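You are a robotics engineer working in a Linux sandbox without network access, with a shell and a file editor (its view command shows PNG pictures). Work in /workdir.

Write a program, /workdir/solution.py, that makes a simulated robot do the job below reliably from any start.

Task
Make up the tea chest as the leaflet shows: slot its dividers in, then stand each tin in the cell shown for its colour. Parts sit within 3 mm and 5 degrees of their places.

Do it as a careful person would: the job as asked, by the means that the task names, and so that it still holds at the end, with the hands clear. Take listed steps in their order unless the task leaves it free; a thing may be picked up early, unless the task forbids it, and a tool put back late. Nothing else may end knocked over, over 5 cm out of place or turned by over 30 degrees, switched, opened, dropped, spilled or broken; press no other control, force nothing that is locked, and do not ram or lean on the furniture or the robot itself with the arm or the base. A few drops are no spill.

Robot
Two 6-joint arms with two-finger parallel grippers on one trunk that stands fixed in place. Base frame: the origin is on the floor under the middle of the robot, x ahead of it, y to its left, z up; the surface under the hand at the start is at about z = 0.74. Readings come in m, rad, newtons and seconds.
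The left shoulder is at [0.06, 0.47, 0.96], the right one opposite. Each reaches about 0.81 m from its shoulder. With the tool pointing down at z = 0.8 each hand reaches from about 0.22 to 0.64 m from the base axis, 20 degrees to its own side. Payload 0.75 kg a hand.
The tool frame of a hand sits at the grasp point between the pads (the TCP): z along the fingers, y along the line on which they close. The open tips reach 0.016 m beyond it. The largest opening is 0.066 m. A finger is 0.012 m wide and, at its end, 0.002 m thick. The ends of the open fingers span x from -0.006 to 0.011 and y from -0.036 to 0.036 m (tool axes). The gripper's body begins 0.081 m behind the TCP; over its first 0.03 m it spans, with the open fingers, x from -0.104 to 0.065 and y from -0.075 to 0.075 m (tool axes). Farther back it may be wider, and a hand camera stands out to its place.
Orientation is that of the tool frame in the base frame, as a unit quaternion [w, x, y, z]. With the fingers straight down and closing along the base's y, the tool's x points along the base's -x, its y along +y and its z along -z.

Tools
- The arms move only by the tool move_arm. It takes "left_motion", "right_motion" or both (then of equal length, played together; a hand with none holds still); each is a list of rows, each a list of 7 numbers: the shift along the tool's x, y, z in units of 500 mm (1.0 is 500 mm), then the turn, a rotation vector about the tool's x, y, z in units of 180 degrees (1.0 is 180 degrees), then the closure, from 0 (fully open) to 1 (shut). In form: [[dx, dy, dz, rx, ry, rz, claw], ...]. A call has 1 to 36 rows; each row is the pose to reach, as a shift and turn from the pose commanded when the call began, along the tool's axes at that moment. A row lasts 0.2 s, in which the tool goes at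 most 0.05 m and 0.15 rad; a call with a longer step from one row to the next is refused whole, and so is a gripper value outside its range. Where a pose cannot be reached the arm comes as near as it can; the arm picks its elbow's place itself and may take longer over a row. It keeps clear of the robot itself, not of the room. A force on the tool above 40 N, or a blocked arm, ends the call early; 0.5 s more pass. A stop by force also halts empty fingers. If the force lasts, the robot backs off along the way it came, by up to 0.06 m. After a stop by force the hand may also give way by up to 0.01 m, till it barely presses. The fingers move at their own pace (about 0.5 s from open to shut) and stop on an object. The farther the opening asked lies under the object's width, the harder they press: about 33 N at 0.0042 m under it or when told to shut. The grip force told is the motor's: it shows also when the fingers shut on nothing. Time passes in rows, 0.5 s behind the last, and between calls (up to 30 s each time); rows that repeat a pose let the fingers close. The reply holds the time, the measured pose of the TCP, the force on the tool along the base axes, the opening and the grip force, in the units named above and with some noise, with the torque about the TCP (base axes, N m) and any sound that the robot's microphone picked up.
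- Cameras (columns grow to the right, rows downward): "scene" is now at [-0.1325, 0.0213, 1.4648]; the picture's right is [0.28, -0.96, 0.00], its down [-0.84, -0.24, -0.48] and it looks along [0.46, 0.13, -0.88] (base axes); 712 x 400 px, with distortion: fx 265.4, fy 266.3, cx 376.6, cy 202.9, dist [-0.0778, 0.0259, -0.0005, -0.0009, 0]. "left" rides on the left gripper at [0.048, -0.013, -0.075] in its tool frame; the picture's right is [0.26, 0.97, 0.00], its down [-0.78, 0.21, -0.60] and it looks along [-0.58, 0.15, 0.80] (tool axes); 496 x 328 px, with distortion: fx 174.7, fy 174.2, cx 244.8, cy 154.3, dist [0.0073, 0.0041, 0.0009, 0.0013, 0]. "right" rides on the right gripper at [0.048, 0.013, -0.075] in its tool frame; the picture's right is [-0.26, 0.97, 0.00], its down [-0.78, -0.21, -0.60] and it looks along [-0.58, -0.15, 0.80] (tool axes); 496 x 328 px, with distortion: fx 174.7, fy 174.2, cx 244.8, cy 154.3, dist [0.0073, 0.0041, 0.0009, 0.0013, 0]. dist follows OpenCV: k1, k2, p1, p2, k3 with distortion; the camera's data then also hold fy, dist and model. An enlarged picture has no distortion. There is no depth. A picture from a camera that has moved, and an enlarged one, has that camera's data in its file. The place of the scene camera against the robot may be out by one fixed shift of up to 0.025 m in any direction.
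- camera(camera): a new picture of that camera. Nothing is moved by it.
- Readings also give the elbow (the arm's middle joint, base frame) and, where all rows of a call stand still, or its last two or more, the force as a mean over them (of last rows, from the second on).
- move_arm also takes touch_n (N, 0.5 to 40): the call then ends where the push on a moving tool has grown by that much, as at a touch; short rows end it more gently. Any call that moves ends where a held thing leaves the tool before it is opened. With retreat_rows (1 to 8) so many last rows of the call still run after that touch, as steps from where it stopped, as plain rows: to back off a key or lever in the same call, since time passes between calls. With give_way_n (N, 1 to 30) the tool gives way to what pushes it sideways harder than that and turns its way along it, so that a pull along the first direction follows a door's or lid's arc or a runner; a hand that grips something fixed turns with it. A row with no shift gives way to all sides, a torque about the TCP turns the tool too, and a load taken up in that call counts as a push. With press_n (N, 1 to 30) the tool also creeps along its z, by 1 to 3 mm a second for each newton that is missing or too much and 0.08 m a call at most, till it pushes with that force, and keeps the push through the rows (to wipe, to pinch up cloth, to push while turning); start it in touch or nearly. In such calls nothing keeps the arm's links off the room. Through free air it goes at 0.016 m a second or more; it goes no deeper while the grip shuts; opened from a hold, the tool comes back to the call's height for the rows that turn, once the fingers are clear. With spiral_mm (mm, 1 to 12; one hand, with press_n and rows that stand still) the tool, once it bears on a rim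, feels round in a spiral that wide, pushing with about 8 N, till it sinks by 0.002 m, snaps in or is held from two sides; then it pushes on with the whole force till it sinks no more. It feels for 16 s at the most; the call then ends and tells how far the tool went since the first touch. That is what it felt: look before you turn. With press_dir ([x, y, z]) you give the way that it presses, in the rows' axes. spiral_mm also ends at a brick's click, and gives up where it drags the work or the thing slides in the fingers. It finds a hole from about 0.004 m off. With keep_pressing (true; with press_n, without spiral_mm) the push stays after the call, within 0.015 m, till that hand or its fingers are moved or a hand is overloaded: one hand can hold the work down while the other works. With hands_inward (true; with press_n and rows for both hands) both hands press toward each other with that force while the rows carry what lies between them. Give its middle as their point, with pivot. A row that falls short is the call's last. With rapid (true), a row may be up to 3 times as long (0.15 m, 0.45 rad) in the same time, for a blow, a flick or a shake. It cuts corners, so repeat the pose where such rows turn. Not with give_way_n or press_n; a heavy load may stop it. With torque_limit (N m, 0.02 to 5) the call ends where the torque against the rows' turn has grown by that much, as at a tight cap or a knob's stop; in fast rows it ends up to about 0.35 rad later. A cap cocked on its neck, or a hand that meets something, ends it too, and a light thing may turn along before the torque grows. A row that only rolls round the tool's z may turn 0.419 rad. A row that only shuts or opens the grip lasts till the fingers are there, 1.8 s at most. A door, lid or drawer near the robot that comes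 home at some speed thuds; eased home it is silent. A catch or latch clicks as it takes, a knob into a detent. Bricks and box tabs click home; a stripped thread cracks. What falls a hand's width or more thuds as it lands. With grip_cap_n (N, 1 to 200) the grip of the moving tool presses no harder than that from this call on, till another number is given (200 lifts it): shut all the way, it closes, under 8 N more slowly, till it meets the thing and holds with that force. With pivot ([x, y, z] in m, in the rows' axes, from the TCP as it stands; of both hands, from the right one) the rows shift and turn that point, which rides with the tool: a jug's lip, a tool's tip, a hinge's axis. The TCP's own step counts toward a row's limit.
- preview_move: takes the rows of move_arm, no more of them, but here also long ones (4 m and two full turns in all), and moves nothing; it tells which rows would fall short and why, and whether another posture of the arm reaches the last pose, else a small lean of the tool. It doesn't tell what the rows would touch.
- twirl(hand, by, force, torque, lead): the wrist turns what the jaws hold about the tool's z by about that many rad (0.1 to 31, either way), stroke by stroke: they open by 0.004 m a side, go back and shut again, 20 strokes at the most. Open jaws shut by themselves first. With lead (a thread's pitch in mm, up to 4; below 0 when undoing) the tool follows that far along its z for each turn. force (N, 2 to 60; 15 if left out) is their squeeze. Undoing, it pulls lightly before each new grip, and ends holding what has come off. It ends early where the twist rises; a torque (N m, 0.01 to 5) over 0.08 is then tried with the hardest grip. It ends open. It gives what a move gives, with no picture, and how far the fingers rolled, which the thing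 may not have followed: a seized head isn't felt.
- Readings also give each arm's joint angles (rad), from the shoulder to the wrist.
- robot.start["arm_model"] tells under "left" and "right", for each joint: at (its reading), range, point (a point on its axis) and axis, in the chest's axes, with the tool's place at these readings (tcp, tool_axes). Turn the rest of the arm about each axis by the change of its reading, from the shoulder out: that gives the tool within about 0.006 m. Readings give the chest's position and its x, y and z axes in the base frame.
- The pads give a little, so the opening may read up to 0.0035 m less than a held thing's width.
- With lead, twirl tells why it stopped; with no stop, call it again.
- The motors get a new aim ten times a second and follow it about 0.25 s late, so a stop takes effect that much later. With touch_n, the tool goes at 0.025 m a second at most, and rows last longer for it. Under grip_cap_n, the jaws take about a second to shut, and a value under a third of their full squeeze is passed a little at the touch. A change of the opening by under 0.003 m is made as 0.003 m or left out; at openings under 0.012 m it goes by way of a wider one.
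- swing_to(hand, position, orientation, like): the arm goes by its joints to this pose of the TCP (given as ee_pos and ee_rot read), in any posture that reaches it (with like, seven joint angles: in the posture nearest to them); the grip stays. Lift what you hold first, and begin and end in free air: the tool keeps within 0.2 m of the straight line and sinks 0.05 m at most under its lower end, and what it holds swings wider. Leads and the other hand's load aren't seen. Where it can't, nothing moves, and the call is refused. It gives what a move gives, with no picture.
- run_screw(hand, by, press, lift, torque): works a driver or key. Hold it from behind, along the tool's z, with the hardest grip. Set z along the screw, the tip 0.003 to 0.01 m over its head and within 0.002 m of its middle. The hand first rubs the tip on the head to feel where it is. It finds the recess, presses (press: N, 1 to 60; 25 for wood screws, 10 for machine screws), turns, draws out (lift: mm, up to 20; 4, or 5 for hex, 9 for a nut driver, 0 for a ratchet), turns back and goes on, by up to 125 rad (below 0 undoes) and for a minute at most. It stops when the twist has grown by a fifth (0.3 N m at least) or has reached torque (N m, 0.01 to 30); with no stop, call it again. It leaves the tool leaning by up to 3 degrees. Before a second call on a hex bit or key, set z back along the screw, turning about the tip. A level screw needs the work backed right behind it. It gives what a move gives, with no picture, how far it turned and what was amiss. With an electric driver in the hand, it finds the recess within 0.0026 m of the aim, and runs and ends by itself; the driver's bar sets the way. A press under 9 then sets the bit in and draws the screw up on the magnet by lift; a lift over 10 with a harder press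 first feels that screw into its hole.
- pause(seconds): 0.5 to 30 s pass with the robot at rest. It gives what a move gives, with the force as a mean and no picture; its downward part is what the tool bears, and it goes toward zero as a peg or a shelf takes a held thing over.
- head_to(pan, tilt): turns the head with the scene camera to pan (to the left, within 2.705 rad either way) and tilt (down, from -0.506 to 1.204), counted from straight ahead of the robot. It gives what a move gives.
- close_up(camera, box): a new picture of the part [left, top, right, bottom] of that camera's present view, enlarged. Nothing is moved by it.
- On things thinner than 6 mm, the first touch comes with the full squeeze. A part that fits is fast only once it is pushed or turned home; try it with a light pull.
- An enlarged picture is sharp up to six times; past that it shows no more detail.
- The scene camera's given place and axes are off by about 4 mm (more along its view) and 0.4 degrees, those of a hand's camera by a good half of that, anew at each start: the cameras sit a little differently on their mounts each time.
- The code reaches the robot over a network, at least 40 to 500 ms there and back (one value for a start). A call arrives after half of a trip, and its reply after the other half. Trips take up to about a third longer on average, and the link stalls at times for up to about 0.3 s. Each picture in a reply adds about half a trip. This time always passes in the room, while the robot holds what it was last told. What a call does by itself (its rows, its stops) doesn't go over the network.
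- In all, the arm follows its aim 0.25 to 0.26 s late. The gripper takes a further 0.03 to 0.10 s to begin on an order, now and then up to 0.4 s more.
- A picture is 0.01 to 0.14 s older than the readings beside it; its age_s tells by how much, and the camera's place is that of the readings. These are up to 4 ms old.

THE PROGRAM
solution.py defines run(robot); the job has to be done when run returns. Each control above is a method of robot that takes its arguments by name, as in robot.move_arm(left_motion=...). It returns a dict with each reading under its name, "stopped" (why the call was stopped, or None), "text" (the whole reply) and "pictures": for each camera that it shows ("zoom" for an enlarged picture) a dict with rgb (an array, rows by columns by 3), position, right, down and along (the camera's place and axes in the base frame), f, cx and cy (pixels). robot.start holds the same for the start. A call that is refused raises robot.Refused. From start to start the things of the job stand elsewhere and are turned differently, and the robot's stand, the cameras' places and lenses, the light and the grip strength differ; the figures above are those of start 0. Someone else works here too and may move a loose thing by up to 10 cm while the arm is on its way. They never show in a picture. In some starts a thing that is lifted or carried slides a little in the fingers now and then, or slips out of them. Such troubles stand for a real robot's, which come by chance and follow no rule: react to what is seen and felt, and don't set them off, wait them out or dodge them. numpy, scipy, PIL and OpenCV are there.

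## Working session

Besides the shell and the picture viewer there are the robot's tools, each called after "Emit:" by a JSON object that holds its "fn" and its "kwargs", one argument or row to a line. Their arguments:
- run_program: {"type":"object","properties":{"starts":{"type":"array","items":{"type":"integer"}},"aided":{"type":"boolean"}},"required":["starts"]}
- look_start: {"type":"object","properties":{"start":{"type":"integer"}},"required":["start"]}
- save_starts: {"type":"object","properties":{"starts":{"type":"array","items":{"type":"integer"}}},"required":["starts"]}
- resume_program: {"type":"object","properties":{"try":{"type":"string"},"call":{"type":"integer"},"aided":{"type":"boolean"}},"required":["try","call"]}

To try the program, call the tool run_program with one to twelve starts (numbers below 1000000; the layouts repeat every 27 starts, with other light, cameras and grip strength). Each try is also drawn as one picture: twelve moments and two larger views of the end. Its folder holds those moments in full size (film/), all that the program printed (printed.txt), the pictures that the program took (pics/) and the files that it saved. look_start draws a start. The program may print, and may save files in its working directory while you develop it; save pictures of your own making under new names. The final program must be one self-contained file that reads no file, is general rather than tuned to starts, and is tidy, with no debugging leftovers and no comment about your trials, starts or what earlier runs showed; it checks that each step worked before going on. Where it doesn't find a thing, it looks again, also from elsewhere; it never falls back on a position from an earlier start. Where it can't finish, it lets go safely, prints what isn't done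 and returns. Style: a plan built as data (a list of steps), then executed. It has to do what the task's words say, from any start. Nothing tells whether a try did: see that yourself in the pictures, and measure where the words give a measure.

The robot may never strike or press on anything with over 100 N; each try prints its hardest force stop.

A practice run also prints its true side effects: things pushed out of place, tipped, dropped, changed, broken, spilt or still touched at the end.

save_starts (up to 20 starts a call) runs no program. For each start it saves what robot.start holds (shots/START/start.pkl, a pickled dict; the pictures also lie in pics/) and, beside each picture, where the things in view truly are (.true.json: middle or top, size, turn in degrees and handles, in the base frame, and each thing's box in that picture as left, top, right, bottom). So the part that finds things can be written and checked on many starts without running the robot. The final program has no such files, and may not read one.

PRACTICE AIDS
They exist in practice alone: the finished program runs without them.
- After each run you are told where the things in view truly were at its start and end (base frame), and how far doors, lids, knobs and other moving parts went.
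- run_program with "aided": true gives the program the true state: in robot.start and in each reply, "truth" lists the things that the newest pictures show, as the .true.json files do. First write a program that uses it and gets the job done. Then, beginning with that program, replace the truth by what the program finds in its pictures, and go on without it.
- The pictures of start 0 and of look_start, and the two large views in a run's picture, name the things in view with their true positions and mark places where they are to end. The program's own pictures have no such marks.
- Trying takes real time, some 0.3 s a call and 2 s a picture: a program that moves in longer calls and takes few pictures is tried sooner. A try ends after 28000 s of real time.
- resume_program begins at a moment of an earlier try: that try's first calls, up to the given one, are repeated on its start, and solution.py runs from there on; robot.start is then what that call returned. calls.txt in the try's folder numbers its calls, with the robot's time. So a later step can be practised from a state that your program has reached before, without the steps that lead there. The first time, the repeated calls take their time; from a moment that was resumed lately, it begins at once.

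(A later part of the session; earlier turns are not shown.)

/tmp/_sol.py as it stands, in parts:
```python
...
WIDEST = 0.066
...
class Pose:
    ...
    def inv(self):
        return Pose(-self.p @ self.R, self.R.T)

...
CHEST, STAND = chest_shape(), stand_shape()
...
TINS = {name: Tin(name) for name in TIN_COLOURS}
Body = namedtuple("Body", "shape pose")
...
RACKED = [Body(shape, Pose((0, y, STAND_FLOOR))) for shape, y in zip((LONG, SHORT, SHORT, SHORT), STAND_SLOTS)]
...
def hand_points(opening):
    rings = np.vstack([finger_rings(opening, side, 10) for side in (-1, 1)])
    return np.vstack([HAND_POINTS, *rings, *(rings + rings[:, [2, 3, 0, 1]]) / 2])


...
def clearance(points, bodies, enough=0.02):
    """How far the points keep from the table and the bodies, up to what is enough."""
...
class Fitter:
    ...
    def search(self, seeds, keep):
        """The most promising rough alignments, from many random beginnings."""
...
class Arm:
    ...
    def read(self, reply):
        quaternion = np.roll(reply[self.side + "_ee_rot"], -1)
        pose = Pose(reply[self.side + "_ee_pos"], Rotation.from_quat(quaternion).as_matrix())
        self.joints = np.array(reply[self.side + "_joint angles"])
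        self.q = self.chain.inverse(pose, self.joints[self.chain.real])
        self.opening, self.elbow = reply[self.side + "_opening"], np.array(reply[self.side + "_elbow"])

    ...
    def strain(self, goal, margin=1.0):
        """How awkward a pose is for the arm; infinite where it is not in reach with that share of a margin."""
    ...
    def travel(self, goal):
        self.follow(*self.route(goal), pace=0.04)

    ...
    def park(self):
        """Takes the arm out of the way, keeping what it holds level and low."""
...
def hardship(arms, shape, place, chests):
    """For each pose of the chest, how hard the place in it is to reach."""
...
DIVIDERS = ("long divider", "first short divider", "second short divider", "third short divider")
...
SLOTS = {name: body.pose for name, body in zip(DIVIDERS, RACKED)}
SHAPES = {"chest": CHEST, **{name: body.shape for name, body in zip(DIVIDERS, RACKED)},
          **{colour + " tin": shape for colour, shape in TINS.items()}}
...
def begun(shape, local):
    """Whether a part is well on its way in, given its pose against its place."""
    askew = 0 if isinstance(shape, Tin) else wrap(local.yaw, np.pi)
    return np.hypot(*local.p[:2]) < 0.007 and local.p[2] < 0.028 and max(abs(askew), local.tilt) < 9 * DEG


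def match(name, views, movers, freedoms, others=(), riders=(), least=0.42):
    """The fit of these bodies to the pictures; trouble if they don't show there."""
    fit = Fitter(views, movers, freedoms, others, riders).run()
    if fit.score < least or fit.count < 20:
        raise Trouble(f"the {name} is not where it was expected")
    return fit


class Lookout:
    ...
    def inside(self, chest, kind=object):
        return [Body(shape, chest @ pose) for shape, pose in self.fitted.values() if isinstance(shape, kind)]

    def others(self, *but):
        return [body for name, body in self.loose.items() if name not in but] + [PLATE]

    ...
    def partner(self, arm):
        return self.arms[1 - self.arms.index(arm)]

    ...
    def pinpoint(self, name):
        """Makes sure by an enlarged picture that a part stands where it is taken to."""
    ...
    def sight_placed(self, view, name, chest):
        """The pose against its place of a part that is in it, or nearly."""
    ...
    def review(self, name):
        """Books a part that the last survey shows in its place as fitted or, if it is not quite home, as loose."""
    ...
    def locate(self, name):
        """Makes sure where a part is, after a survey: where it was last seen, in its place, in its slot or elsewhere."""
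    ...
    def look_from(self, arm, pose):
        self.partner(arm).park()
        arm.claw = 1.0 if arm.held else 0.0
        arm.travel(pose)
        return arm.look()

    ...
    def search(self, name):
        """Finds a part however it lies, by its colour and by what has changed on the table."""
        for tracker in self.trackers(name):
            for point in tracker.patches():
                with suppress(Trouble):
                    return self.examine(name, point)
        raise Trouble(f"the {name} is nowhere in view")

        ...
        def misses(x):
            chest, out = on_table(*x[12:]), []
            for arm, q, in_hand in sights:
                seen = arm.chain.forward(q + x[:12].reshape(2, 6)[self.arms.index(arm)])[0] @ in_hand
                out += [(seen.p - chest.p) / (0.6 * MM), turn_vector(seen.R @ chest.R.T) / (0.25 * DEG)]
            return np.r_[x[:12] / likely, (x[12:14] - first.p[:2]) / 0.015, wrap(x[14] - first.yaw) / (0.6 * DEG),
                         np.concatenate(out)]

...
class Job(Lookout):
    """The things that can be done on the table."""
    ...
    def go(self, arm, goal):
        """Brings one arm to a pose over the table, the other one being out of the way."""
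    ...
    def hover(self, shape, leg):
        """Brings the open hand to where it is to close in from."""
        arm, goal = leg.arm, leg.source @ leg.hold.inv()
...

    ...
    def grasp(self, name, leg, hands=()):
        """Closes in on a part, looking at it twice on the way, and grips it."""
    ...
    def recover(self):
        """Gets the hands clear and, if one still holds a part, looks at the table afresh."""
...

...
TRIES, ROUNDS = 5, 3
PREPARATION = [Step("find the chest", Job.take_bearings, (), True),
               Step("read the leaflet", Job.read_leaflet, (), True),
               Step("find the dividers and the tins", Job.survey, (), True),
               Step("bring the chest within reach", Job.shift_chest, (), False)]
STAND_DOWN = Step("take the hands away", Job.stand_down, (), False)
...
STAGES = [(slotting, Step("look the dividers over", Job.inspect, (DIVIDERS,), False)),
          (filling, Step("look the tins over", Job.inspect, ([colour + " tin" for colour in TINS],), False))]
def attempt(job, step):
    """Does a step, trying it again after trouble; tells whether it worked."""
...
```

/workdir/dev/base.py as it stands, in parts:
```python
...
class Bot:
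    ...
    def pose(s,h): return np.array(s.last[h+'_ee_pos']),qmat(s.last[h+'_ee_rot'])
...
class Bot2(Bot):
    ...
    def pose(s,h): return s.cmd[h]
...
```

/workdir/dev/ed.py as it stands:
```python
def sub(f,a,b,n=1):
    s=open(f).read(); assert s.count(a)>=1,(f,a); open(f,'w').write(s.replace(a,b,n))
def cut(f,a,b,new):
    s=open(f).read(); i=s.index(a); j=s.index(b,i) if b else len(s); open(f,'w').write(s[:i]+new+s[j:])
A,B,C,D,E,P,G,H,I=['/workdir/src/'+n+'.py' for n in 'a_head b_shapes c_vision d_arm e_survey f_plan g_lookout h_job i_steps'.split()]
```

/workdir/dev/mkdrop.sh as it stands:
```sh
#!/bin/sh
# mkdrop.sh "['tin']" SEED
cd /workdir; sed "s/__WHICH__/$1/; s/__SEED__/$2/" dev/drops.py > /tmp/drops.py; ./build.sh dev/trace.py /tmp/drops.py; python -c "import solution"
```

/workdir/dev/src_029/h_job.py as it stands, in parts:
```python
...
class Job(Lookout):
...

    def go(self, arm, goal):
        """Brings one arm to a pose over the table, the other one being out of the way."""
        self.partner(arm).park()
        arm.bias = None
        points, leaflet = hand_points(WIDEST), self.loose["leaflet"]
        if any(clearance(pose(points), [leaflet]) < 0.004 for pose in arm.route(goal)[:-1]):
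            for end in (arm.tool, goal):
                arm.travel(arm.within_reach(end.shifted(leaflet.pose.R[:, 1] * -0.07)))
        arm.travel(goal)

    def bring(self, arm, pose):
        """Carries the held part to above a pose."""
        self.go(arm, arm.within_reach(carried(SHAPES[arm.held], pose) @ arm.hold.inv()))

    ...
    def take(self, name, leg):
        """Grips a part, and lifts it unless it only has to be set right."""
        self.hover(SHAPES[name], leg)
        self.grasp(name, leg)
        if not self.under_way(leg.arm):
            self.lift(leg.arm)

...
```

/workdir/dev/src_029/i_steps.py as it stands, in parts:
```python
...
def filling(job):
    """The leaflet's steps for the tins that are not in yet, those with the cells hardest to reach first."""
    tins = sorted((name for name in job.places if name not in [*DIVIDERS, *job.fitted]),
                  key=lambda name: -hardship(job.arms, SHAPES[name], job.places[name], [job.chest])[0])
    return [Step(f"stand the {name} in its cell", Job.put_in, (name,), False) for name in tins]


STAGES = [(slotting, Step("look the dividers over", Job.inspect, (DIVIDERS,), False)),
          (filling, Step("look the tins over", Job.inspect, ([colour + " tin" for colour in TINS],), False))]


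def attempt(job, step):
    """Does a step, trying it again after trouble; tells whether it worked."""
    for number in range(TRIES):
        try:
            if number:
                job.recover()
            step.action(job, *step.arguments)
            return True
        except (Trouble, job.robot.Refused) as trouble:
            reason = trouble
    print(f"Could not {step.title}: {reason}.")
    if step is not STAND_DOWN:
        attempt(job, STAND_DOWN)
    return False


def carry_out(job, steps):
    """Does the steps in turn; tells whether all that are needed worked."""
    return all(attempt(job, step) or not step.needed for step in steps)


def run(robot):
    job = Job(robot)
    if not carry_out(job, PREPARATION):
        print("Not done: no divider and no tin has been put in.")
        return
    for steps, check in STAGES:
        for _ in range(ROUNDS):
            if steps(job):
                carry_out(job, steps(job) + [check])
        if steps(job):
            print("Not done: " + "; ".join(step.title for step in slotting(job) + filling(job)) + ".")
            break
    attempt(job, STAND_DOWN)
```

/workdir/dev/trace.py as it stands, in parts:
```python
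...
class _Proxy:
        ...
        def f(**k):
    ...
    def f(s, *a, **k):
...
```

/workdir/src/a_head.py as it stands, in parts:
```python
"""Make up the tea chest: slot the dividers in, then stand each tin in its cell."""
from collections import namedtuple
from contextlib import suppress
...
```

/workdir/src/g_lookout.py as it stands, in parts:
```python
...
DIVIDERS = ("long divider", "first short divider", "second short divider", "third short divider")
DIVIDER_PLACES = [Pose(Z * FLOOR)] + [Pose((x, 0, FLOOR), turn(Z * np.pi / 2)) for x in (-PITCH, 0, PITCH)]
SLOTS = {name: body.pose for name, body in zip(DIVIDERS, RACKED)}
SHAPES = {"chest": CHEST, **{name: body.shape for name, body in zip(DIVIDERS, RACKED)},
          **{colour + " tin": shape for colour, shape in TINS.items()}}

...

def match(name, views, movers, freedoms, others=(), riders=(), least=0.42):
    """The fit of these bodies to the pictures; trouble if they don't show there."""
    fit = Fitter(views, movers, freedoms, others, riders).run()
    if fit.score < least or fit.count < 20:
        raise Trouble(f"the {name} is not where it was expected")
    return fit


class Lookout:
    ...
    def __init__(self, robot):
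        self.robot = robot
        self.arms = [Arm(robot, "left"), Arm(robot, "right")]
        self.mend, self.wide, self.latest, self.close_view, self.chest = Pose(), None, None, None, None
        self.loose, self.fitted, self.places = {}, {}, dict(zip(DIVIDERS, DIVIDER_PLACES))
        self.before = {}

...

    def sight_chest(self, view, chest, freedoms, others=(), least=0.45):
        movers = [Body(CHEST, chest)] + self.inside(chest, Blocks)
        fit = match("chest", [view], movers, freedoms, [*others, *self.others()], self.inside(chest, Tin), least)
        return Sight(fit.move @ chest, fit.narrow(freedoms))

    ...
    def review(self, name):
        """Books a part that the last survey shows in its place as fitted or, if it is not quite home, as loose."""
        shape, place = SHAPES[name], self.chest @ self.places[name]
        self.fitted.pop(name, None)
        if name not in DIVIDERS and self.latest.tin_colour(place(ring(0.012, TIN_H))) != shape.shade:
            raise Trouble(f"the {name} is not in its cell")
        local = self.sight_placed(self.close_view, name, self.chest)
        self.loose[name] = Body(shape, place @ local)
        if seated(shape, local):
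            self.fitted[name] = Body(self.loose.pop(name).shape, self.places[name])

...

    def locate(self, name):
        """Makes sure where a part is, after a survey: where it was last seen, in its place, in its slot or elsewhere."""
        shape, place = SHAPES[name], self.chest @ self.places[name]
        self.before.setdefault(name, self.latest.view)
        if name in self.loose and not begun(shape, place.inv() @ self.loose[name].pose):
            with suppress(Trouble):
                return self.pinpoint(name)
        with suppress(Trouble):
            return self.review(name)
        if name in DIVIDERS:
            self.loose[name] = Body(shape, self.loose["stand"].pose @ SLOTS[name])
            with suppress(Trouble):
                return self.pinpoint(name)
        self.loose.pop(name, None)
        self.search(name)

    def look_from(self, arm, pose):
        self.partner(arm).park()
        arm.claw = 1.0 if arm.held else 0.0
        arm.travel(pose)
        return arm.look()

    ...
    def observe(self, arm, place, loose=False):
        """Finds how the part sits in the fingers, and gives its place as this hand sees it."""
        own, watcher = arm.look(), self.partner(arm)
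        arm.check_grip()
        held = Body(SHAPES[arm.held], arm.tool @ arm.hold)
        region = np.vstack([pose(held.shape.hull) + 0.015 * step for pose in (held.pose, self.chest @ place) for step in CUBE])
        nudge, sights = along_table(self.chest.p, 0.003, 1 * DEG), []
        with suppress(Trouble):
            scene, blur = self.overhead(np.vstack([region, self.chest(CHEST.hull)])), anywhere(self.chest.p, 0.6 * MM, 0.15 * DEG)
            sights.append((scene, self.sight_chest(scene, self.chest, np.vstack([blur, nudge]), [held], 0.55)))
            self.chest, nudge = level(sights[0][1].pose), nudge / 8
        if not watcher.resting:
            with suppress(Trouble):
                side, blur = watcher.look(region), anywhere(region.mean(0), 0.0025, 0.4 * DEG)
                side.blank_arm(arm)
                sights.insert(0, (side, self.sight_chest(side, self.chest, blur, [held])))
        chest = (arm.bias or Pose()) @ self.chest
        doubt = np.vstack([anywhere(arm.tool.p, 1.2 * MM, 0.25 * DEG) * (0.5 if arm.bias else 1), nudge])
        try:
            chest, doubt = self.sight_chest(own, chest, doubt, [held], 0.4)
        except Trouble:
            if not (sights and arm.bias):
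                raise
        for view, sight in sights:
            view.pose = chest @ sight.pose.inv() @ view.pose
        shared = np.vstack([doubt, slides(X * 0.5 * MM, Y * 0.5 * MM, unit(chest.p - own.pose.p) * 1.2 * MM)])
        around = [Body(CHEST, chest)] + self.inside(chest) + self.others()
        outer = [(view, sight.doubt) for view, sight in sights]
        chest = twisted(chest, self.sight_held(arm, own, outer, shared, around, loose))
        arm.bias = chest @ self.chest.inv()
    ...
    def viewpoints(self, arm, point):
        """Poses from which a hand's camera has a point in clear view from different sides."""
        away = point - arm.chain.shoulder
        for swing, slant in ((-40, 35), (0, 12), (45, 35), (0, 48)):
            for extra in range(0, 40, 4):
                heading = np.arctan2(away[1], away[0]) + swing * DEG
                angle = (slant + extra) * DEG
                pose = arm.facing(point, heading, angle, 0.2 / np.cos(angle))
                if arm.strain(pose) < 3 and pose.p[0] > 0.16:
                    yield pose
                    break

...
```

```bash
cd /workdir && cat > dev/obs.py <<'P'
import re,glob,sys,numpy as np,collections
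rows=[]
for pre in sys.argv[1:]:
  for d in sorted(glob.glob(f'/workdir/runs/{pre}*')):
    L=open(d+'/trace.txt').read().split('\n'); 
    for i,l in enumerate(L):
        if 'OBSERVE' in l:
            fits=[];lean=None;rel=None;part=None
            for m in L[i+1:i+22]:
                g=re.search(r'fit\d+ (\w+) v(\d) sc (\S+) n (\d+) d \[([^\]]*)\]',m)
                if g and lean is None: fits.append((g[1],int(g[2]),float(g[3]),int(g[4]),np.array(g[5].split(),float)))
                g=re.search(r'lean (\S+)$',m)
                if g and lean is None: lean=-float(g[1]); continue
                g=re.search(r'rel \[([^\]]*)\]',m)
                if g: rel=np.array(g[1].split(),float)
                if lean is not None: break
            ch=[f for f in fits if f[0]=='chest']; pt=[f for f in fits if f[0]!='chest']
            if pt and pt[0][0] not in('long','short') and rel is not None: rows.append((d[-10:],i,lean,ch,pt[-1],rel))
print(len(rows))
for lo,hi in((-5,5),(5,15),(15,25),(25,33),(33,41),(41,60)):
    R=[r for r in rows if lo<r[2]<=hi]
    if R: print(lo,hi,len(R),'own n',np.percentile([r[3][-1][3] for r in R],[0,10,50]),'scene n',np.percentile([r[3][0][3] for r in R],[0,10,50]),'rel rms',np.sqrt(np.mean([(r[5]-[0,.7,0]*np.array(-1))**2 for r in R],0)).round(1),'watch',sum(len(r[3])>2 for r in R))
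for lo,hi in((0,100),(100,150),(150,250),(250,500),(500,9999)):
    R=[r for r in rows if lo<r[3][0][3]<=hi]
    if R: print('scene n',lo,hi,len(R),'d',np.percentile([np.hypot(*r[3][0][4][:2]) for r in R],[50,90,100]).round(1))
print([(r[0],r[1],r[5]) for r in rows if np.hypot(r[5][0],r[5][1]+.7)>2.2])
P
python dev/obs.py 029 027; grep -c "POST_WATCHER" runs/029*/trace.txt
```

```text
252
-5 5 42 own n [ 80.  105.4 221.5] scene n [283.  507.3 843. ] rel rms [0.7 0.6 0.7] watch 0
5 15 66 own n [112.  182.  354.5] scene n [291.  542.5 825.5] rel rms [0.6 0.7 0.6] watch 0
15 25 85 own n [103. 153. 254.] scene n [163.  553.4 891. ] rel rms [0.6 0.6 0.8] watch 0
25 33 39 own n [ 52.   96.8 212. ] scene n [279.  577.4 859. ] rel rms [0.6 0.6 0.5] watch 0
33 41 14 own n [ 42.   81.8 224. ] scene n [  94.   392.4 1042.5] rel rms [0.7 0.6 0.8] watch 0
41 60 6 own n [ 81.   93.5 200.5] scene n [ 795.  816. 1011.] rel rms [0.7 0.8 0.9] watch 0
scene n 0 100 1 d [4.3 4.3 4.3]
scene n 150 250 1 d [0.4 0.4 0.4]
scene n 250 500 18 d [0.3 0.6 1.1]
scene n 500 9999 232 d [0.2 0.5 1.9]
[]
runs/029_start16/trace.txt:4
runs/029_start27/trace.txt:4
runs/029_start28/trace.txt:4
runs/029_start29/trace.txt:4
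runs/029_start30/trace.txt:4
runs/029_start31/trace.txt:4
runs/029_start32/trace.txt:4
runs/029_start34/trace.txt:4
runs/029_start35/trace.txt:4
runs/029_start36/trace.txt:4
runs/029_start38/trace.txt:4
runs/029_start39/trace.txt:4
```

```bash
cd /workdir && python - <<'P'
import sys; sys.path.insert(0,'dev')
from ed import *
sub(A,'from collections import namedtuple','from collections import Counter, namedtuple')
sub(G,'''least=0.42):
    """The fit''','''least=0.42, fewest=20):
    """The fit''')
sub(G,'fit.count < 20:','fit.count < fewest:')
sub(G,'''others=(), least=0.45):
        movers = [Body(CHEST, chest)] + self.inside(chest, Blocks)
        fit = match("chest", [view], movers, freedoms, [*others, *self.others()], self.inside(chest, Tin), least)''','''others=(), least=0.45, fewest=20):
        movers, riders = [Body(CHEST, chest)] + self.inside(chest, Blocks), self.inside(chest, Tin)
        fit = match("chest", [view], movers, freedoms, [*others, *self.others()], riders, least, fewest)''')
sub(G,'np.vstack([blur, nudge]), [held], 0.55)))','np.vstack([blur, nudge]), [held], 0.55, 150)))')
sub(G,'if not (sights and arm.bias):','if not sights:')
sub(G,'self.before = {}','self.before, self.misses = {}, Counter()')
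cut(G,'    def locate(self, name):','    def look_from','''    def locate(self, name):
        """Makes sure where a part is: where it was last seen, in its place, in its slot or elsewhere."""
        shape, place, trusted = SHAPES[name], self.chest @ self.places[name], self.misses[name] % 3 < 2
        self.before.setdefault(name, self.latest.view)
        if trusted and name in self.loose and not begun(shape, place.inv() @ self.loose[name].pose):
            with suppress(Trouble):
                return self.pinpoint(name)
        with suppress(Trouble):
            return self.review(name)
        if trusted and name in DIVIDERS:
            self.loose[name] = Body(shape, self.loose["stand"].pose @ SLOTS[name])
            with suppress(Trouble):
                return self.pinpoint(name)
        self.loose.pop(name, None)
        self.search(name)

''')
s=open(H).read(); i=s.index('    def go(self'); j=s.index('    def bring'); go=s[i:j]; open(H,'w').write(s[:i]+s[j:])
sub(G,'''    def look_from(self, arm, pose):
        self.partner(arm).park()
        arm.claw = 1.0 if arm.held else 0.0
        arm.travel(pose)
''',go+'''    def look_from(self, arm, pose):
        arm.claw = 1.0 if arm.held else 0.0
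        self.go(arm, pose)
''')
sub(G,'if arm.strain(pose) < 3 and pose.p[0] > 0.16:','if arm.strain(pose) < 3 and pose.p[0] > 0.16 and clearance(pose(points), self.others()) > 0.015:')
sub(G,'away = point - arm.chain.shoulder\n','away, points = point - arm.chain.shoulder, hand_points(WIDEST)\n')
sub(H,'''        self.hover(SHAPES[name], leg)
        self.grasp(name, leg)
        if not''','''        self.misses[name] += 1
        self.hover(SHAPES[name], leg)
        self.grasp(name, leg)
        self.misses[name] = 0
        if not''')
cut(I,'def attempt',None,'''def attempt(job, step):
    """Does a step, trying it again after trouble; tells whether it worked."""
    for number in range(TRIES):
        try:
            if number:
                job.recover()
            step.action(job, *step.arguments)
            return True
        except (Trouble, job.robot.Refused) as trouble:
            job.reasons[step.title] = str(trouble)
    if step is not STAND_DOWN:
        attempt(job, STAND_DOWN)
    return False


def carry_out(job, steps):
    """Does the steps in turn, up to a needed one that fails; gives the steps that are left."""
    for number, step in enumerate(steps):
        if not attempt(job, step) and step.needed:
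            return steps[number:]
    return []


def run(robot):
    job = Job(robot)
    left = carry_out(job, PREPARATION)
    for steps, check in STAGES:
        for _ in range(ROUNDS):
            if steps(job) and not left:
                carry_out(job, steps(job) + [check])
        left += steps(job)
    if not attempt(job, STAND_DOWN):
        left.append(STAND_DOWN)
    for step in left:
        print(f"Not done: {step.title} ({job.reasons.get(step.title, 'it has to wait for an earlier step')}).")
''')
sub(I,'''    tins = sorted((name for name in job.places if name not in [*DIVIDERS, *job.fitted]),
                  key=lambda name: -hardship(job.arms, SHAPES[name], job.places[name], [job.chest])[0])
''','''    tins = [name for name in TIN_NAMES if name not in job.fitted]
    if set(tins) <= set(job.places):
        tins.sort(key=lambda name: -hardship(job.arms, SHAPES[name], job.places[name], [job.chest])[0])
''')
sub(I,'([colour + " tin" for colour in TINS],)','(TIN_NAMES,)')
sub(G,'DIVIDER_PLACES = ','TIN_NAMES = [colour + " tin" for colour in TINS]\nDIVIDER_PLACES = ')
sub(G,'''**{name: body.shape for name, body in zip(DIVIDERS, RACKED)},
          **{colour + " tin": shape for colour, shape in TINS.items()}}''','''**{name: body.shape for name, body in zip(DIVIDERS, RACKED)},
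          **dict(zip(TIN_NAMES, TINS.values()))}''')
sub(G,'self.before, self.misses = {}, Counter()','self.before, self.misses, self.reasons = {}, Counter(), {}')
sub(G,'''            self.loose[name] = Body(shape, place @ local)''','',0) if False else None
sub(G,'''        local = self.sight_placed(self.close_view, name, self.chest)
        self.loose[name] = Body(shape, place @ local)
''','''        local = self.sight_placed(self.close_view, name, self.chest)
        self.loose[name], self.reasons[name] = Body(shape, place @ local), ""
''') if False else None
P
dev/mkdrop.sh "['tin']" 0
```

```text
(no output)
```

Emit:
{"fn": "run_program", "kwargs": {
  "starts": [1,3,8,9],
  "aided": true
}}

```text
start 1: the program crashed; ended at 558 s after 312 calls; force stops 0; side effects: chest orange is still touched; picture: runs/030_start1/film.png
truly, at the start (base frame, m): bamboo tea chest middle [0.333, -0.002, 0.763], turned 111.0 degrees; long divider middle [0.465, 0.246, 0.766], turned -61.0 degrees; short divider middle [0.371, 0.193, 0.766], turned -61.0 degrees; short divider middle [0.402, 0.211, 0.766], turned -61.0 degrees; short divider middle [0.434, 0.228, 0.766], turned -61.0 degrees; green tea tin middle [0.35, -0.295, 0.773], turned -134.0 degrees; yellow tea tin middle [0.274, -0.168, 0.773], turned 76.0 degrees; red tea tin middle [0.452, -0.414, 0.773], turned 5.0 degrees; cream tea tin middle [0.557, -0.165, 0.773], turned -2.0 degrees; blue tea tin middle [0.476, 0.014, 0.773], turned 158.0 degrees; black tea tin middle [0.258, -0.408, 0.773], turned 33.0 degrees; orange tea tin middle [0.477, -0.175, 0.773], turned 17.0 degrees; purple tea tin middle [0.547, -0.361, 0.773], turned 143.0 degrees; divider stand middle [0.418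, 0.22, 0.749], turned -61.0 degrees; leaflet middle [0.73, -0.116, 0.873], turned -90.0 degrees
truly, at the end (base frame, m): bamboo tea chest middle [0.337, -0.004, 0.763], turned 87.0 degrees; long divider middle [0.337, -0.004, 0.767], turned -94.0 degrees; short divider middle [0.34, 0.048, 0.767], turned -3.0 degrees; short divider middle [0.337, -0.004, 0.767], turned -4.0 degrees; short divider middle [0.333, -0.057, 0.767], turned -4.0 degrees; green tea tin middle [0.35, -0.295, 0.773], turned -134.0 degrees; yellow tea tin middle [0.274, -0.168, 0.773], turned 76.0 degrees; red tea tin middle [0.452, -0.414, 0.773], turned 5.0 degrees; cream tea tin middle [0.561, -0.164, 0.773], turned -4.0 degrees; blue tea tin middle [0.476, 0.014, 0.773], turned 158.0 degrees; black tea tin middle [0.258, -0.408, 0.773], turned 33.0 degrees; orange tea tin middle [0.344, -0.001, 0.973], turned -31.0 degrees; purple tea tin middle [0.547, -0.361, 0.773], turned 143.0 degrees; divider stand middle [0.415, 0.218, 0.749], turned -61.0 degrees; leaflet middle [0.73, -0.116, 0.873], turned -90.0 degrees
reedoms=s.freedoms, k=k), open(f'fit_{_T[1]:03d}.pkl', 'wb'))
                                 ~~~^^^^^^^^^^
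  File "solution.py", line 2250, in <lambda>
    _nm = lambda bs: [(_NAMES[id(b.shape)], b.pose.p, b.pose.R) for b in bs]
                       ~~~~~~^^^^^^^^^^^^^
KeyError: 140390612259696

start 3: the program crashed; ended at 612 s after 312 calls; force stops 0; side effects: chest blue is still touched; picture: runs/030_start3/film.png
truly, at the start (base frame, m): bamboo tea chest middle [0.338, 0.09, 0.763], turned 80.0 degrees; long divider middle [0.505, 0.427, 0.766], turned -86.0 degrees; short divider middle [0.398, 0.419, 0.766], turned -86.0 degrees; short divider middle [0.434, 0.422, 0.766], turned -86.0 degrees; short divider middle [0.47, 0.425, 0.766], turned -86.0 degrees; green tea tin middle [0.481, 0.103, 0.773], turned -115.0 degrees; yellow tea tin middle [0.403, -0.371, 0.773], turned 23.0 degrees; red tea tin middle [0.511, -0.109, 0.773], turned -9.0 degrees; cream tea tin middle [0.319, -0.157, 0.773], turned 112.0 degrees; blue tea tin middle [0.504, 0.02, 0.773], turned 94.0 degrees; black tea tin middle [0.427, -0.152, 0.773], turned 51.0 degrees; orange tea tin middle [0.286, -0.347, 0.773], turned -151.0 degrees; purple tea tin middle [0.549, -0.183, 0.773], turned 12.0 degrees; divider stand middle [0.452, 0.423, 0.749], turned -86.0 degrees; leaflet middle [0.726, 0.159, 0.873], turned -89.0 degrees
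truly, at the end (base frame, m): bamboo tea chest middle [0.338, 0.087, 0.763], turned 79.0 degrees; long divider middle [0.337, 0.087, 0.767], turned -101.0 degrees; short divider middle [0.347, 0.139, 0.767], turned -11.0 degrees; short divider middle [0.337, 0.087, 0.767], turned -11.0 degrees; short divider middle [0.327, 0.035, 0.767], turned -11.0 degrees; green tea tin middle [0.481, 0.103, 0.773], turned -115.0 degrees; yellow tea tin middle [0.403, -0.371, 0.773], turned 23.0 degrees; red tea tin middle [0.511, -0.109, 0.773], turned -9.0 degrees; cream tea tin middle [0.319, -0.157, 0.773], turned 112.0 degrees; blue tea tin middle [0.35, 0.004, 0.975], turned -177.0 degrees; black tea tin middle [0.427, -0.152, 0.773], turned 51.0 degrees; orange tea tin middle [0.286, -0.347, 0.773], turned -151.0 degrees; purple tea tin middle [0.549, -0.183, 0.773], turned 12.0 degrees; leaflet middle [0.726, 0.159, 0.873], turned -89.0 degrees
reedoms=s.freedoms, k=k), open(f'fit_{_T[1]:03d}.pkl', 'wb'))
                                 ~~~^^^^^^^^^^
  File "solution.py", line 2250, in <lambda>
    _nm = lambda bs: [(_NAMES[id(b.shape)], b.pose.p, b.pose.R) for b in bs]
                       ~~~~~~^^^^^^^^^^^^^
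KeyError: 139865734206048

start 8: the program crashed; ended at 737 s after 381 calls; force stops 0; side effects: chest orange is still touched; picture: runs/030_start8/film.png
truly, at the start (base frame, m): bamboo tea chest middle [0.335, 0.028, 0.763], turned 50.0 degrees; long divider middle [0.48, 0.28, 0.766], turned -101.0 degrees; short divider middle [0.374, 0.3, 0.766], turned -101.0 degrees; short divider middle [0.409, 0.293, 0.766], turned -101.0 degrees; short divider middle [0.444, 0.287, 0.766], turned -101.0 degrees; green tea tin middle [0.536, -0.109, 0.773], turned 111.0 degrees; yellow tea tin middle [0.225, -0.329, 0.773], turned -145.0 degrees; red tea tin middle [0.563, -0.274, 0.773], turned 175.0 degrees; cream tea tin middle [0.355, -0.282, 0.773], turned -61.0 degrees; blue tea tin middle [0.55, 0.092, 0.773], turned 116.0 degrees; black tea tin middle [0.523, -0.436, 0.773], turned -145.0 degrees; orange tea tin middle [0.309, -0.166, 0.773], turned 127.0 degrees; purple tea tin middle [0.453, -0.356, 0.773], turned -15.0 degrees; divider stand middle [0.427, 0.29, 0.749], turned -101.0 degrees; leaflet middle [0.736, 0.015, 0.873], turned -89.0 degrees
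truly, at the end (base frame, m): bamboo tea chest middle [0.33, 0.034, 0.763], turned 50.0 degrees; long divider middle [0.33, 0.035, 0.767], turned -130.0 degrees; short divider middle [0.364, 0.075, 0.767], turned -39.0 degrees; short divider middle [0.33, 0.034, 0.767], turned -40.0 degrees; short divider middle [0.296, -0.006, 0.767], turned -40.0 degrees; green tea tin middle [0.536, -0.109, 0.773], turned 111.0 degrees; yellow tea tin middle [0.225, -0.329, 0.773], turned -145.0 degrees; red tea tin middle [0.563, -0.274, 0.773], turned 175.0 degrees; cream tea tin middle [0.335, -0.318, 0.763], turned -27.0 degrees; blue tea tin middle [0.55, 0.092, 0.773], turned 116.0 degrees; black tea tin middle [0.341, -0.2, 0.763], turned -41.0 degrees; orange tea tin middle [0.359, -0.009, 0.971], turned 172.0 degrees; purple tea tin middle [0.453, -0.356, 0.773], turned -15.0 degrees; divider stand middle [0.42, 0.292, 0.749], turned -100.0 degrees; leaflet middle [0.736, 0.015, 0.873], turned -89.0 degrees
reedoms=s.freedoms, k=k), open(f'fit_{_T[1]:03d}.pkl', 'wb'))
                                 ~~~^^^^^^^^^^
  File "solution.py", line 2250, in <lambda>
    _nm = lambda bs: [(_NAMES[id(b.shape)], b.pose.p, b.pose.R) for b in bs]
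                       ~~~~~~^^^^^^^^^^^^^
KeyError: 140711530550400

start 9: the program crashed; ended at 2351 s after 1124 calls; force stops 0; side effects: chest orange is still touched; picture: runs/030_start9/film.png
truly, at the start (base frame, m): bamboo tea chest middle [0.311, 0.138, 0.763], turned -68.0 degrees; long divider middle [0.327, 0.405, 0.766], turned -66.0 degrees; short divider middle [0.229, 0.36, 0.766], turned -66.0 degrees; short divider middle [0.262, 0.375, 0.766], turned -66.0 degrees; short divider middle [0.294, 0.39, 0.766], turned -66.0 degrees; green tea tin middle [0.461, -0.334, 0.773], turned -53.0 degrees; yellow tea tin middle [0.519, -0.179, 0.773], turned 177.0 degrees; red tea tin middle [0.414, -0.06, 0.773], turned 70.0 degrees; cream tea tin middle [0.269, -0.067, 0.773], turned 18.0 degrees; blue tea tin middle [0.588, -0.088, 0.773], turned -136.0 degrees; black tea tin middle [0.222, -0.23, 0.773], turned -98.0 degrees; orange tea tin middle [0.278, -0.162, 0.773], turned 5.0 degrees; purple tea tin middle [0.388, -0.163, 0.773], turned 144.0 degrees; divider stand middle [0.278, 0.383, 0.749], turned -66.0 degrees; leaflet middle [0.696, 0.198, 0.873], turned -107.0 degrees
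truly, at the end (base frame, m): bamboo tea chest middle [0.31, 0.141, 0.763], turned -69.0 degrees; long divider middle [0.311, 0.141, 0.767], turned -69.0 degrees; short divider middle [0.33, 0.092, 0.767], turned 21.0 degrees; short divider middle [0.311, 0.141, 0.767], turned 21.0 degrees; short divider middle [0.291, 0.191, 0.767], turned 21.0 degrees; green tea tin middle [0.305, 0.226, 0.78], turned -159.0 degrees; yellow tea tin middle [0.519, -0.179, 0.773], turned 177.0 degrees; red tea tin middle [0.415, -0.06, 0.773], turned 70.0 degrees; cream tea tin middle [0.364, 0.077, 0.78], turned -124.0 degrees; blue tea tin middle [0.256, 0.205, 0.78], turned -33.0 degrees; black tea tin middle [0.207, 0.007, 0.763], turned -90.0 degrees; orange tea tin middle [0.352, -0.002, 0.969], turned 168.0 degrees; purple tea tin middle [0.388, -0.163, 0.773], turned 144.0 degrees; leaflet middle [0.696, 0.198, 0.873], turned -107.0 degrees; divider stand middle [0.278, 0.382, 0.749], turned -66.0 degrees
reedoms=s.freedoms, k=k), open(f'fit_{_T[1]:03d}.pkl', 'wb'))
                                 ~~~^^^^^^^^^^
  File "solution.py", line 2250, in <lambda>
    _nm = lambda bs: [(_NAMES[id(b.shape)], b.pose.p, b.pose.R) for b in bs]
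                       ~~~~~~^^^^^^^^^^^^^
KeyError: 140244875663280
```

```bash
cd /workdir && cat build.sh && cat dev/trace.py && cat dev/drops.py && cat dev/mkdrop.sh && cat dev/sum.sh dev/ctx.sh && wc -l src/*.py && ls runs | tail -20
```

```text
#!/bin/sh
# build.sh [extra files]: concatenates src/*.py (and dev overrides) into solution.py
cd /workdir
python - "$@" <<'P'
import glob,sys
parts=[open(f).read().strip('\n') for f in sorted(glob.glob('src/*.py'))+sys.argv[1:]]
open('solution.py','w').write('\n\n\n'.join(parts)+'\n')
P
import pickle as _pk, traceback as _tb, os as _os, time as _time
np.set_printoptions(precision=2, suppress=True, linewidth=200)
_LOG = []; _F = None; _N = [0]; _T = [0, 0]; _MOVES = []; _TR = [[]]
def _say(*a):
    print(f'[{_N[0]} {_T[0]:.0f}s]', *a, file=_F, flush=True)
class _Proxy:
    def __init__(s, r): s.r = r; s.start = r.start; s.Refused = r.Refused
    def __getattr__(s, n):
        def f(**k):
            _N[0] += 1
            r = getattr(s.r, n)(**k); _T[0] = r.get('time_s', _T[0])
            _LOG.append((n, k, {a: b for a, b in r.items() if a != 'pictures'}))
            if r.get('truth'): _TR[0] = r['truth']
            if r.get('stopped'): _say('STOPPED', n, r['stopped'])
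            if 'sound' in r.get('text', '').lower() or 'heard' in r.get('text', '').lower(): _say('SOUND', [l for l in r['text'].split('\n') if 'sound' in l.lower() or 'heard' in l.lower()])
            return r
        return f
def _overlay(v, movers, others):
    sc = 2
    im = (255 * (cv2.resize(v.rgb, None, fx=sc, fy=sc, interpolation=cv2.INTER_CUBIC) / 255) ** .8).astype(np.uint8)
    cs, _ = cv2.findContours(cv2.resize(v.clear, None, fx=sc, fy=sc, interpolation=cv2.INTER_NEAREST), cv2.RETR_LIST, cv2.CHAIN_APPROX_NONE)
    cv2.drawContours(im, cs, -1, (255, 0, 255), 1)
    for u in visible_edges(v, movers, others, 3.0)[1]:
        cv2.circle(im, (int(((u[0] + .5) * sc - .5) * 8), int(((u[1] + .5) * sc - .5) * 8)), 6, (0, 255, 0), -1, cv2.LINE_AA, 3)
    return im
_NAMES = {id(v): k for k, v in dict(TINS, chest=CHEST, stand=STAND, long=LONG, short=SHORT, plate=PLATE.shape, leaflet=LEAFLET).items()}
_run0 = Fitter.run
def _frun(s, *a, **k):
    f = _run0(s, *a, **k); p = s.movers[0].pose; sh = s.movers[0].shape
    nm = _NAMES[id(sh)]
    _T[1] += 1
    for i, (v, fr) in enumerate(s.views):
        m = s.move(f.amounts @ fr); cv2.imwrite(f'fit_{_T[1]:03d}_{i}.jpg', _overlay(v, moved(s.movers, m), s.others + moved(s.riders, m))[..., ::-1], [1, 85])
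    _nm = lambda bs: [(_NAMES[id(b.shape)], b.pose.p, b.pose.R) for b in bs]
    _pk.dump(dict(views=[dict(png=cv2.imencode('.png', v.rgb)[1], clear=cv2.imencode('.png', v.clear)[1], p=v.pose.p, R=v.pose.R, f=v.f, c=v.c, dist=v.dist, fr=fr) for v, fr in s.views],
                  movers=_nm(s.movers), others=_nm(s.others), riders=_nm(s.riders), freedoms=s.freedoms, k=k), open(f'fit_{_T[1]:03d}.pkl', 'wb'))
    _say(f'  fit{_T[1]} {nm} v{len(s.views)} sc {f.score:.2f} n {f.count} d', (f.move(p.p) - p.p) @ p.R * 1e3, turn_vector(f.move.R) @ p.R / DEG)
    return f
Fitter.run = _frun
_play0 = Arm.play
def _play(s, path, free=True):
    q0, l0 = s.q.copy(), (s.sag.copy(), s.friction.copy())
    _play0(s, path, free)
    _MOVES.append((s.side, q0, np.array(path), s.aim.copy(), s.q.copy(), free, s.held, l0))
    g = s.chain.forward(path[-1] + s.offsets)[0]; t = s.tool
    _say(f'    {s.side[0]} n{len(path)} {"free" if free else "cont"} err', (t.p - g.p) * 1e3, turn_vector(t.R @ g.R.T) / DEG, 'dq', np.round((s.q - path[-1]) * 1e3, 1), 'z %.1f op %.1f' % ((t.p[2] - TABLE) * 1e3, s.opening * 1e3))
Arm.play = _play
def _wrap(cls, n):
    f0 = getattr(cls, n)
    def f(s, *a, **k):
        _say(n.upper(), *[x if isinstance(x, str) else getattr(x, 'side', '') if not isinstance(x, Leg) else f'{x.arm.side} cost {x.cost:.1f} lean {np.degrees(np.arccos(min(1,-x.hold.R[2,2]))):.0f} grip {x.hold.inv()(PAD)*1e3} back {x.back}' for x in a])
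        try: r = f0(s, *a, **k)
        except Trouble as e:
            if not hasattr(e, 'said'): _say('TROUBLE', e); e.said = 1
            raise
        if n == 'take_bearings': _say('offsets', [a.offsets * 1e3 for a in s.arms], 'mounts', [(a.mount.p - MOUNTS[a.side].p) * 1e3 for a in s.arms], 'chest', s.chest.p * 1e3, s.chest.yaw / DEG, 'mend', (s.mend(s.chest.p) - s.chest.p) * 1e3, turn_vector(s.mend.R) / DEG)
        if n in ('observe', 'check_hold'):
            h = a[0].hold; _say('hold: pad in part', h.inv()(PAD) * 1e3, 'lat', round(h(h.inv()(PAD) * [1, 0, 1])[1] * 1e3, 2), 'roll,yaw', h.R[[2, 0], 1] / DEG, 'lean', round(np.arctan2(h.R[0, 2], -h.R[2, 2]) / DEG, 2))
            for t in _TR[0]:
                me = (a[0].tool @ h)(SHAPES[a[0].held].centre)
                if a[0].held.split()[-2] in t['name'] and np.linalg.norm(me - t['centre']) < .025:
                    c = [u for u in _TR[0] if 'chest' in u['name']]
                    rel = ((r @ a[1].inv()).inv()(me) - on_table(*c[0]['centre'][:2], c[0]['yaw'] * DEG).inv()(t['centre'])) * 1e3 if c and n == 'observe' else None
                    _say('   TRUE', t['centre'], t['yaw'], t['tilt'], 'mine', me * 1e3, 'rel', rel)
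        if n == 'survey':
            tr = {t['name'].replace(' tea', ''): t for t in _TR[0]}; tr.update({w: t for t in _TR[0] for w in ('stand', 'chest', 'leaflet') if w in t['name']})
            _say('   errs', {k.split()[0]: (int(round(1e3 * np.hypot(*(p.p[:2] - tr[k]['centre'][:2])))), *([int(tr[k]['tilt'])] if tr[k]['tilt'] > 4 and k != 'leaflet' else [])) for k, p in [('chest', s.chest)] + [(k, b.pose) for k, b in s.loose.items()] if k in tr})
            _say('   mine chest', s.chest.p * 1e3, round(s.chest.yaw / DEG, 1), {k: (b.pose.p * 1e3).round().astype(int).tolist() for k, b in s.loose.items()})
        if n == 'centre': _say('centred', (a[1].inv()((a[0].tool @ a[0].hold)(Tin.centre)) - Tin.centre) * 1e3)
        if n == 'examine':
            b = s.loose[a[0]]; _say('found', b.pose(b.shape.centre) * 1e3, 'tilt', round(b.pose.tilt / DEG), 'axis', b.pose.R[:, 2], [(t['centre'], t['tilt']) for t in _TR[0] if a[0].split()[-2] in t['name'] and (t['tilt'] > 3 or 'tin' in t['name'])])
        if n == 'inspect': _say('fitted', len(s.fitted))
        if n == 'observe' and a[0].held in DIVIDERS:
            pl = r; P = a[0].tool @ a[0].hold
            if P.R[:, 0] @ pl.R[:, 0] < 0: pl = spun(pl, np.pi)
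            c = X * np.sign(a[0].hold.inv()(PAD)[0]) * SHAPES[a[0].held].length / 2; e = (pl.inv() @ P)([c, -c])
            f = lambda v: 'gap %.1f lat %.1f depth %.1f' % ((abs(c[0]) + .0005 - abs(v[0])) * 1e3, v[1] * 1e3, (BOARD_H - v[2]) * 1e3)
            _say('ENDS near', f(e[0]), '| far', f(e[1]))
        if n == 'reconcile': _say('miss', round(r, 2))
        return r
    setattr(cls, n, f)
for _n in 'take_bearings read_leaflet reconcile survey locate search examine review centre lift take hand_over close_on check_hold observe press_home slot lower set_down put_aside release_at confirm let_go recover shift_chest put_in inspect stand_down post_watcher'.split():
    if hasattr(Job, _n): _wrap(Job, _n)
_re = lambda st: st._replace(action=getattr(Job, st.action.__name__))
PREPARATION = [_re(st) for st in PREPARATION]; STAGES = [(a, _re(b)) for a, b in STAGES]; STAND_DOWN = _re(STAND_DOWN)
_scan0 = Survey.scan
def _scan(s, name, *a, **k):
    f = _scan0(s, name, *a, **k); _say('    scan', name, round(float(f.score), 2), (f.pose.p[:2] * 1e3).round(), round(f.pose.yaw / DEG)); return f
Survey.scan = _scan
_real_run = run
def run(robot):
    global _F
    _F = open('trace.txt', 'w'); t0 = _time.time()
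    try: _real_run(_Proxy(robot))
    except Exception:
        _say(_tb.format_exc()); print(_tb.format_exc()[-300:])
    finally:
        _say('END real', round(_time.time() - t0)); _pk.dump((_LOG, _MOVES), open('log2.pkl', 'wb'))
# dev only: lets go of parts during the carry, to exercise the recovery
TRIES, ROUNDS = 4, 1
_DROP = dict(which=__WHICH__, done=set(), rng=None)
_line_up0 = Job.line_up
def _line_up(s, arm, place):
    name = arm.held
    if _DROP['rng'] is None: _DROP['rng'] = np.random.default_rng(int(abs(s.chest.p[0]) * 1e3) // 20 + __SEED__)
    rng = _DROP['rng']
    if name not in _DROP['done'] and any(w in name for w in _DROP['which']):
        _DROP['done'].add(name)
        tg = stance(arm, SHAPES[name], place, arm.hold, s.everything(), margin=.2)[1]
        if tg:
            way = arm.route(arm.within_reach(carried(SHAPES[name], tg) @ arm.hold.inv()))
            share = rng.random(); pose = way[int(share * len(way))]
            if name not in DIVIDERS: pose = pose.turned(pose.R[:, 1] * rng.uniform(-5, 25) * DEG)
            s.partner(arm).park(); arm.travel(arm.within_reach(pose))
            _say('DROP', name, 'share %.2f' % share, arm.tool.p * 1e3)
            arm.grip(min(arm.width + 0.02, WIDEST)); arm.held = None
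            raise Trouble('dropped on purpose')
    return _line_up0(s, arm, place)
Job.line_up = _line_up
if 'tin' not in _DROP['which']: STAGES = STAGES[:1]
_run1 = run
def run(robot):
    _run1(robot); raise SystemExit(1)
#!/bin/sh
# mkdrop.sh "['tin']" SEED
cd /workdir; sed "s/__WHICH__/$1/; s/__SEED__/$2/" dev/drops.py > /tmp/drops.py; ./build.sh dev/trace.py /tmp/drops.py; python -c "import solution"
#!/bin/sh
# dev/sum.sh RUNPREFIX : troubles of each try
for d in /workdir/runs/$1*; do echo "== $(basename $d) $(tail -1 $d/trace.txt)"; grep -E "TROUBLE|STOPPED|SOUND|Error|REFUSED" $d/trace.txt | cut -c1-170; done
#!/bin/sh
# ctx.sh RUN PATTERN BEFORE AFTER [k-th match]
f=/workdir/runs/$1/trace.txt; n=$(grep -n -E "$2" $f | sed -n "${5:-1}p" | cut -d: -f1); s=$((n-$3)); [ $s -lt 1 ] && s=1
sed -n "$s,$((n+$4))p" $f | grep -v "   truth [a-z]" | sed 's/ sd \[.*//; s/  */ /g' | cut -c1-${W:-170}
   125 src/a_head.py
   242 src/b_shapes.py
   256 src/c_vision.py
   251 src/d_arm.py
   245 src/e_survey.py
   226 src/f_plan.py
   450 src/g_lookout.py
   342 src/h_job.py
    65 src/i_steps.py
  2202 total
028_start10
028_start13
028_start14
028_start5
029_start16
029_start27
029_start28
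029_start29
029_start30
029_start31
029_start32
029_start34
029_start35
029_start36
029_start38
029_start39
030_start1
030_start3
030_start8
030_start9
```

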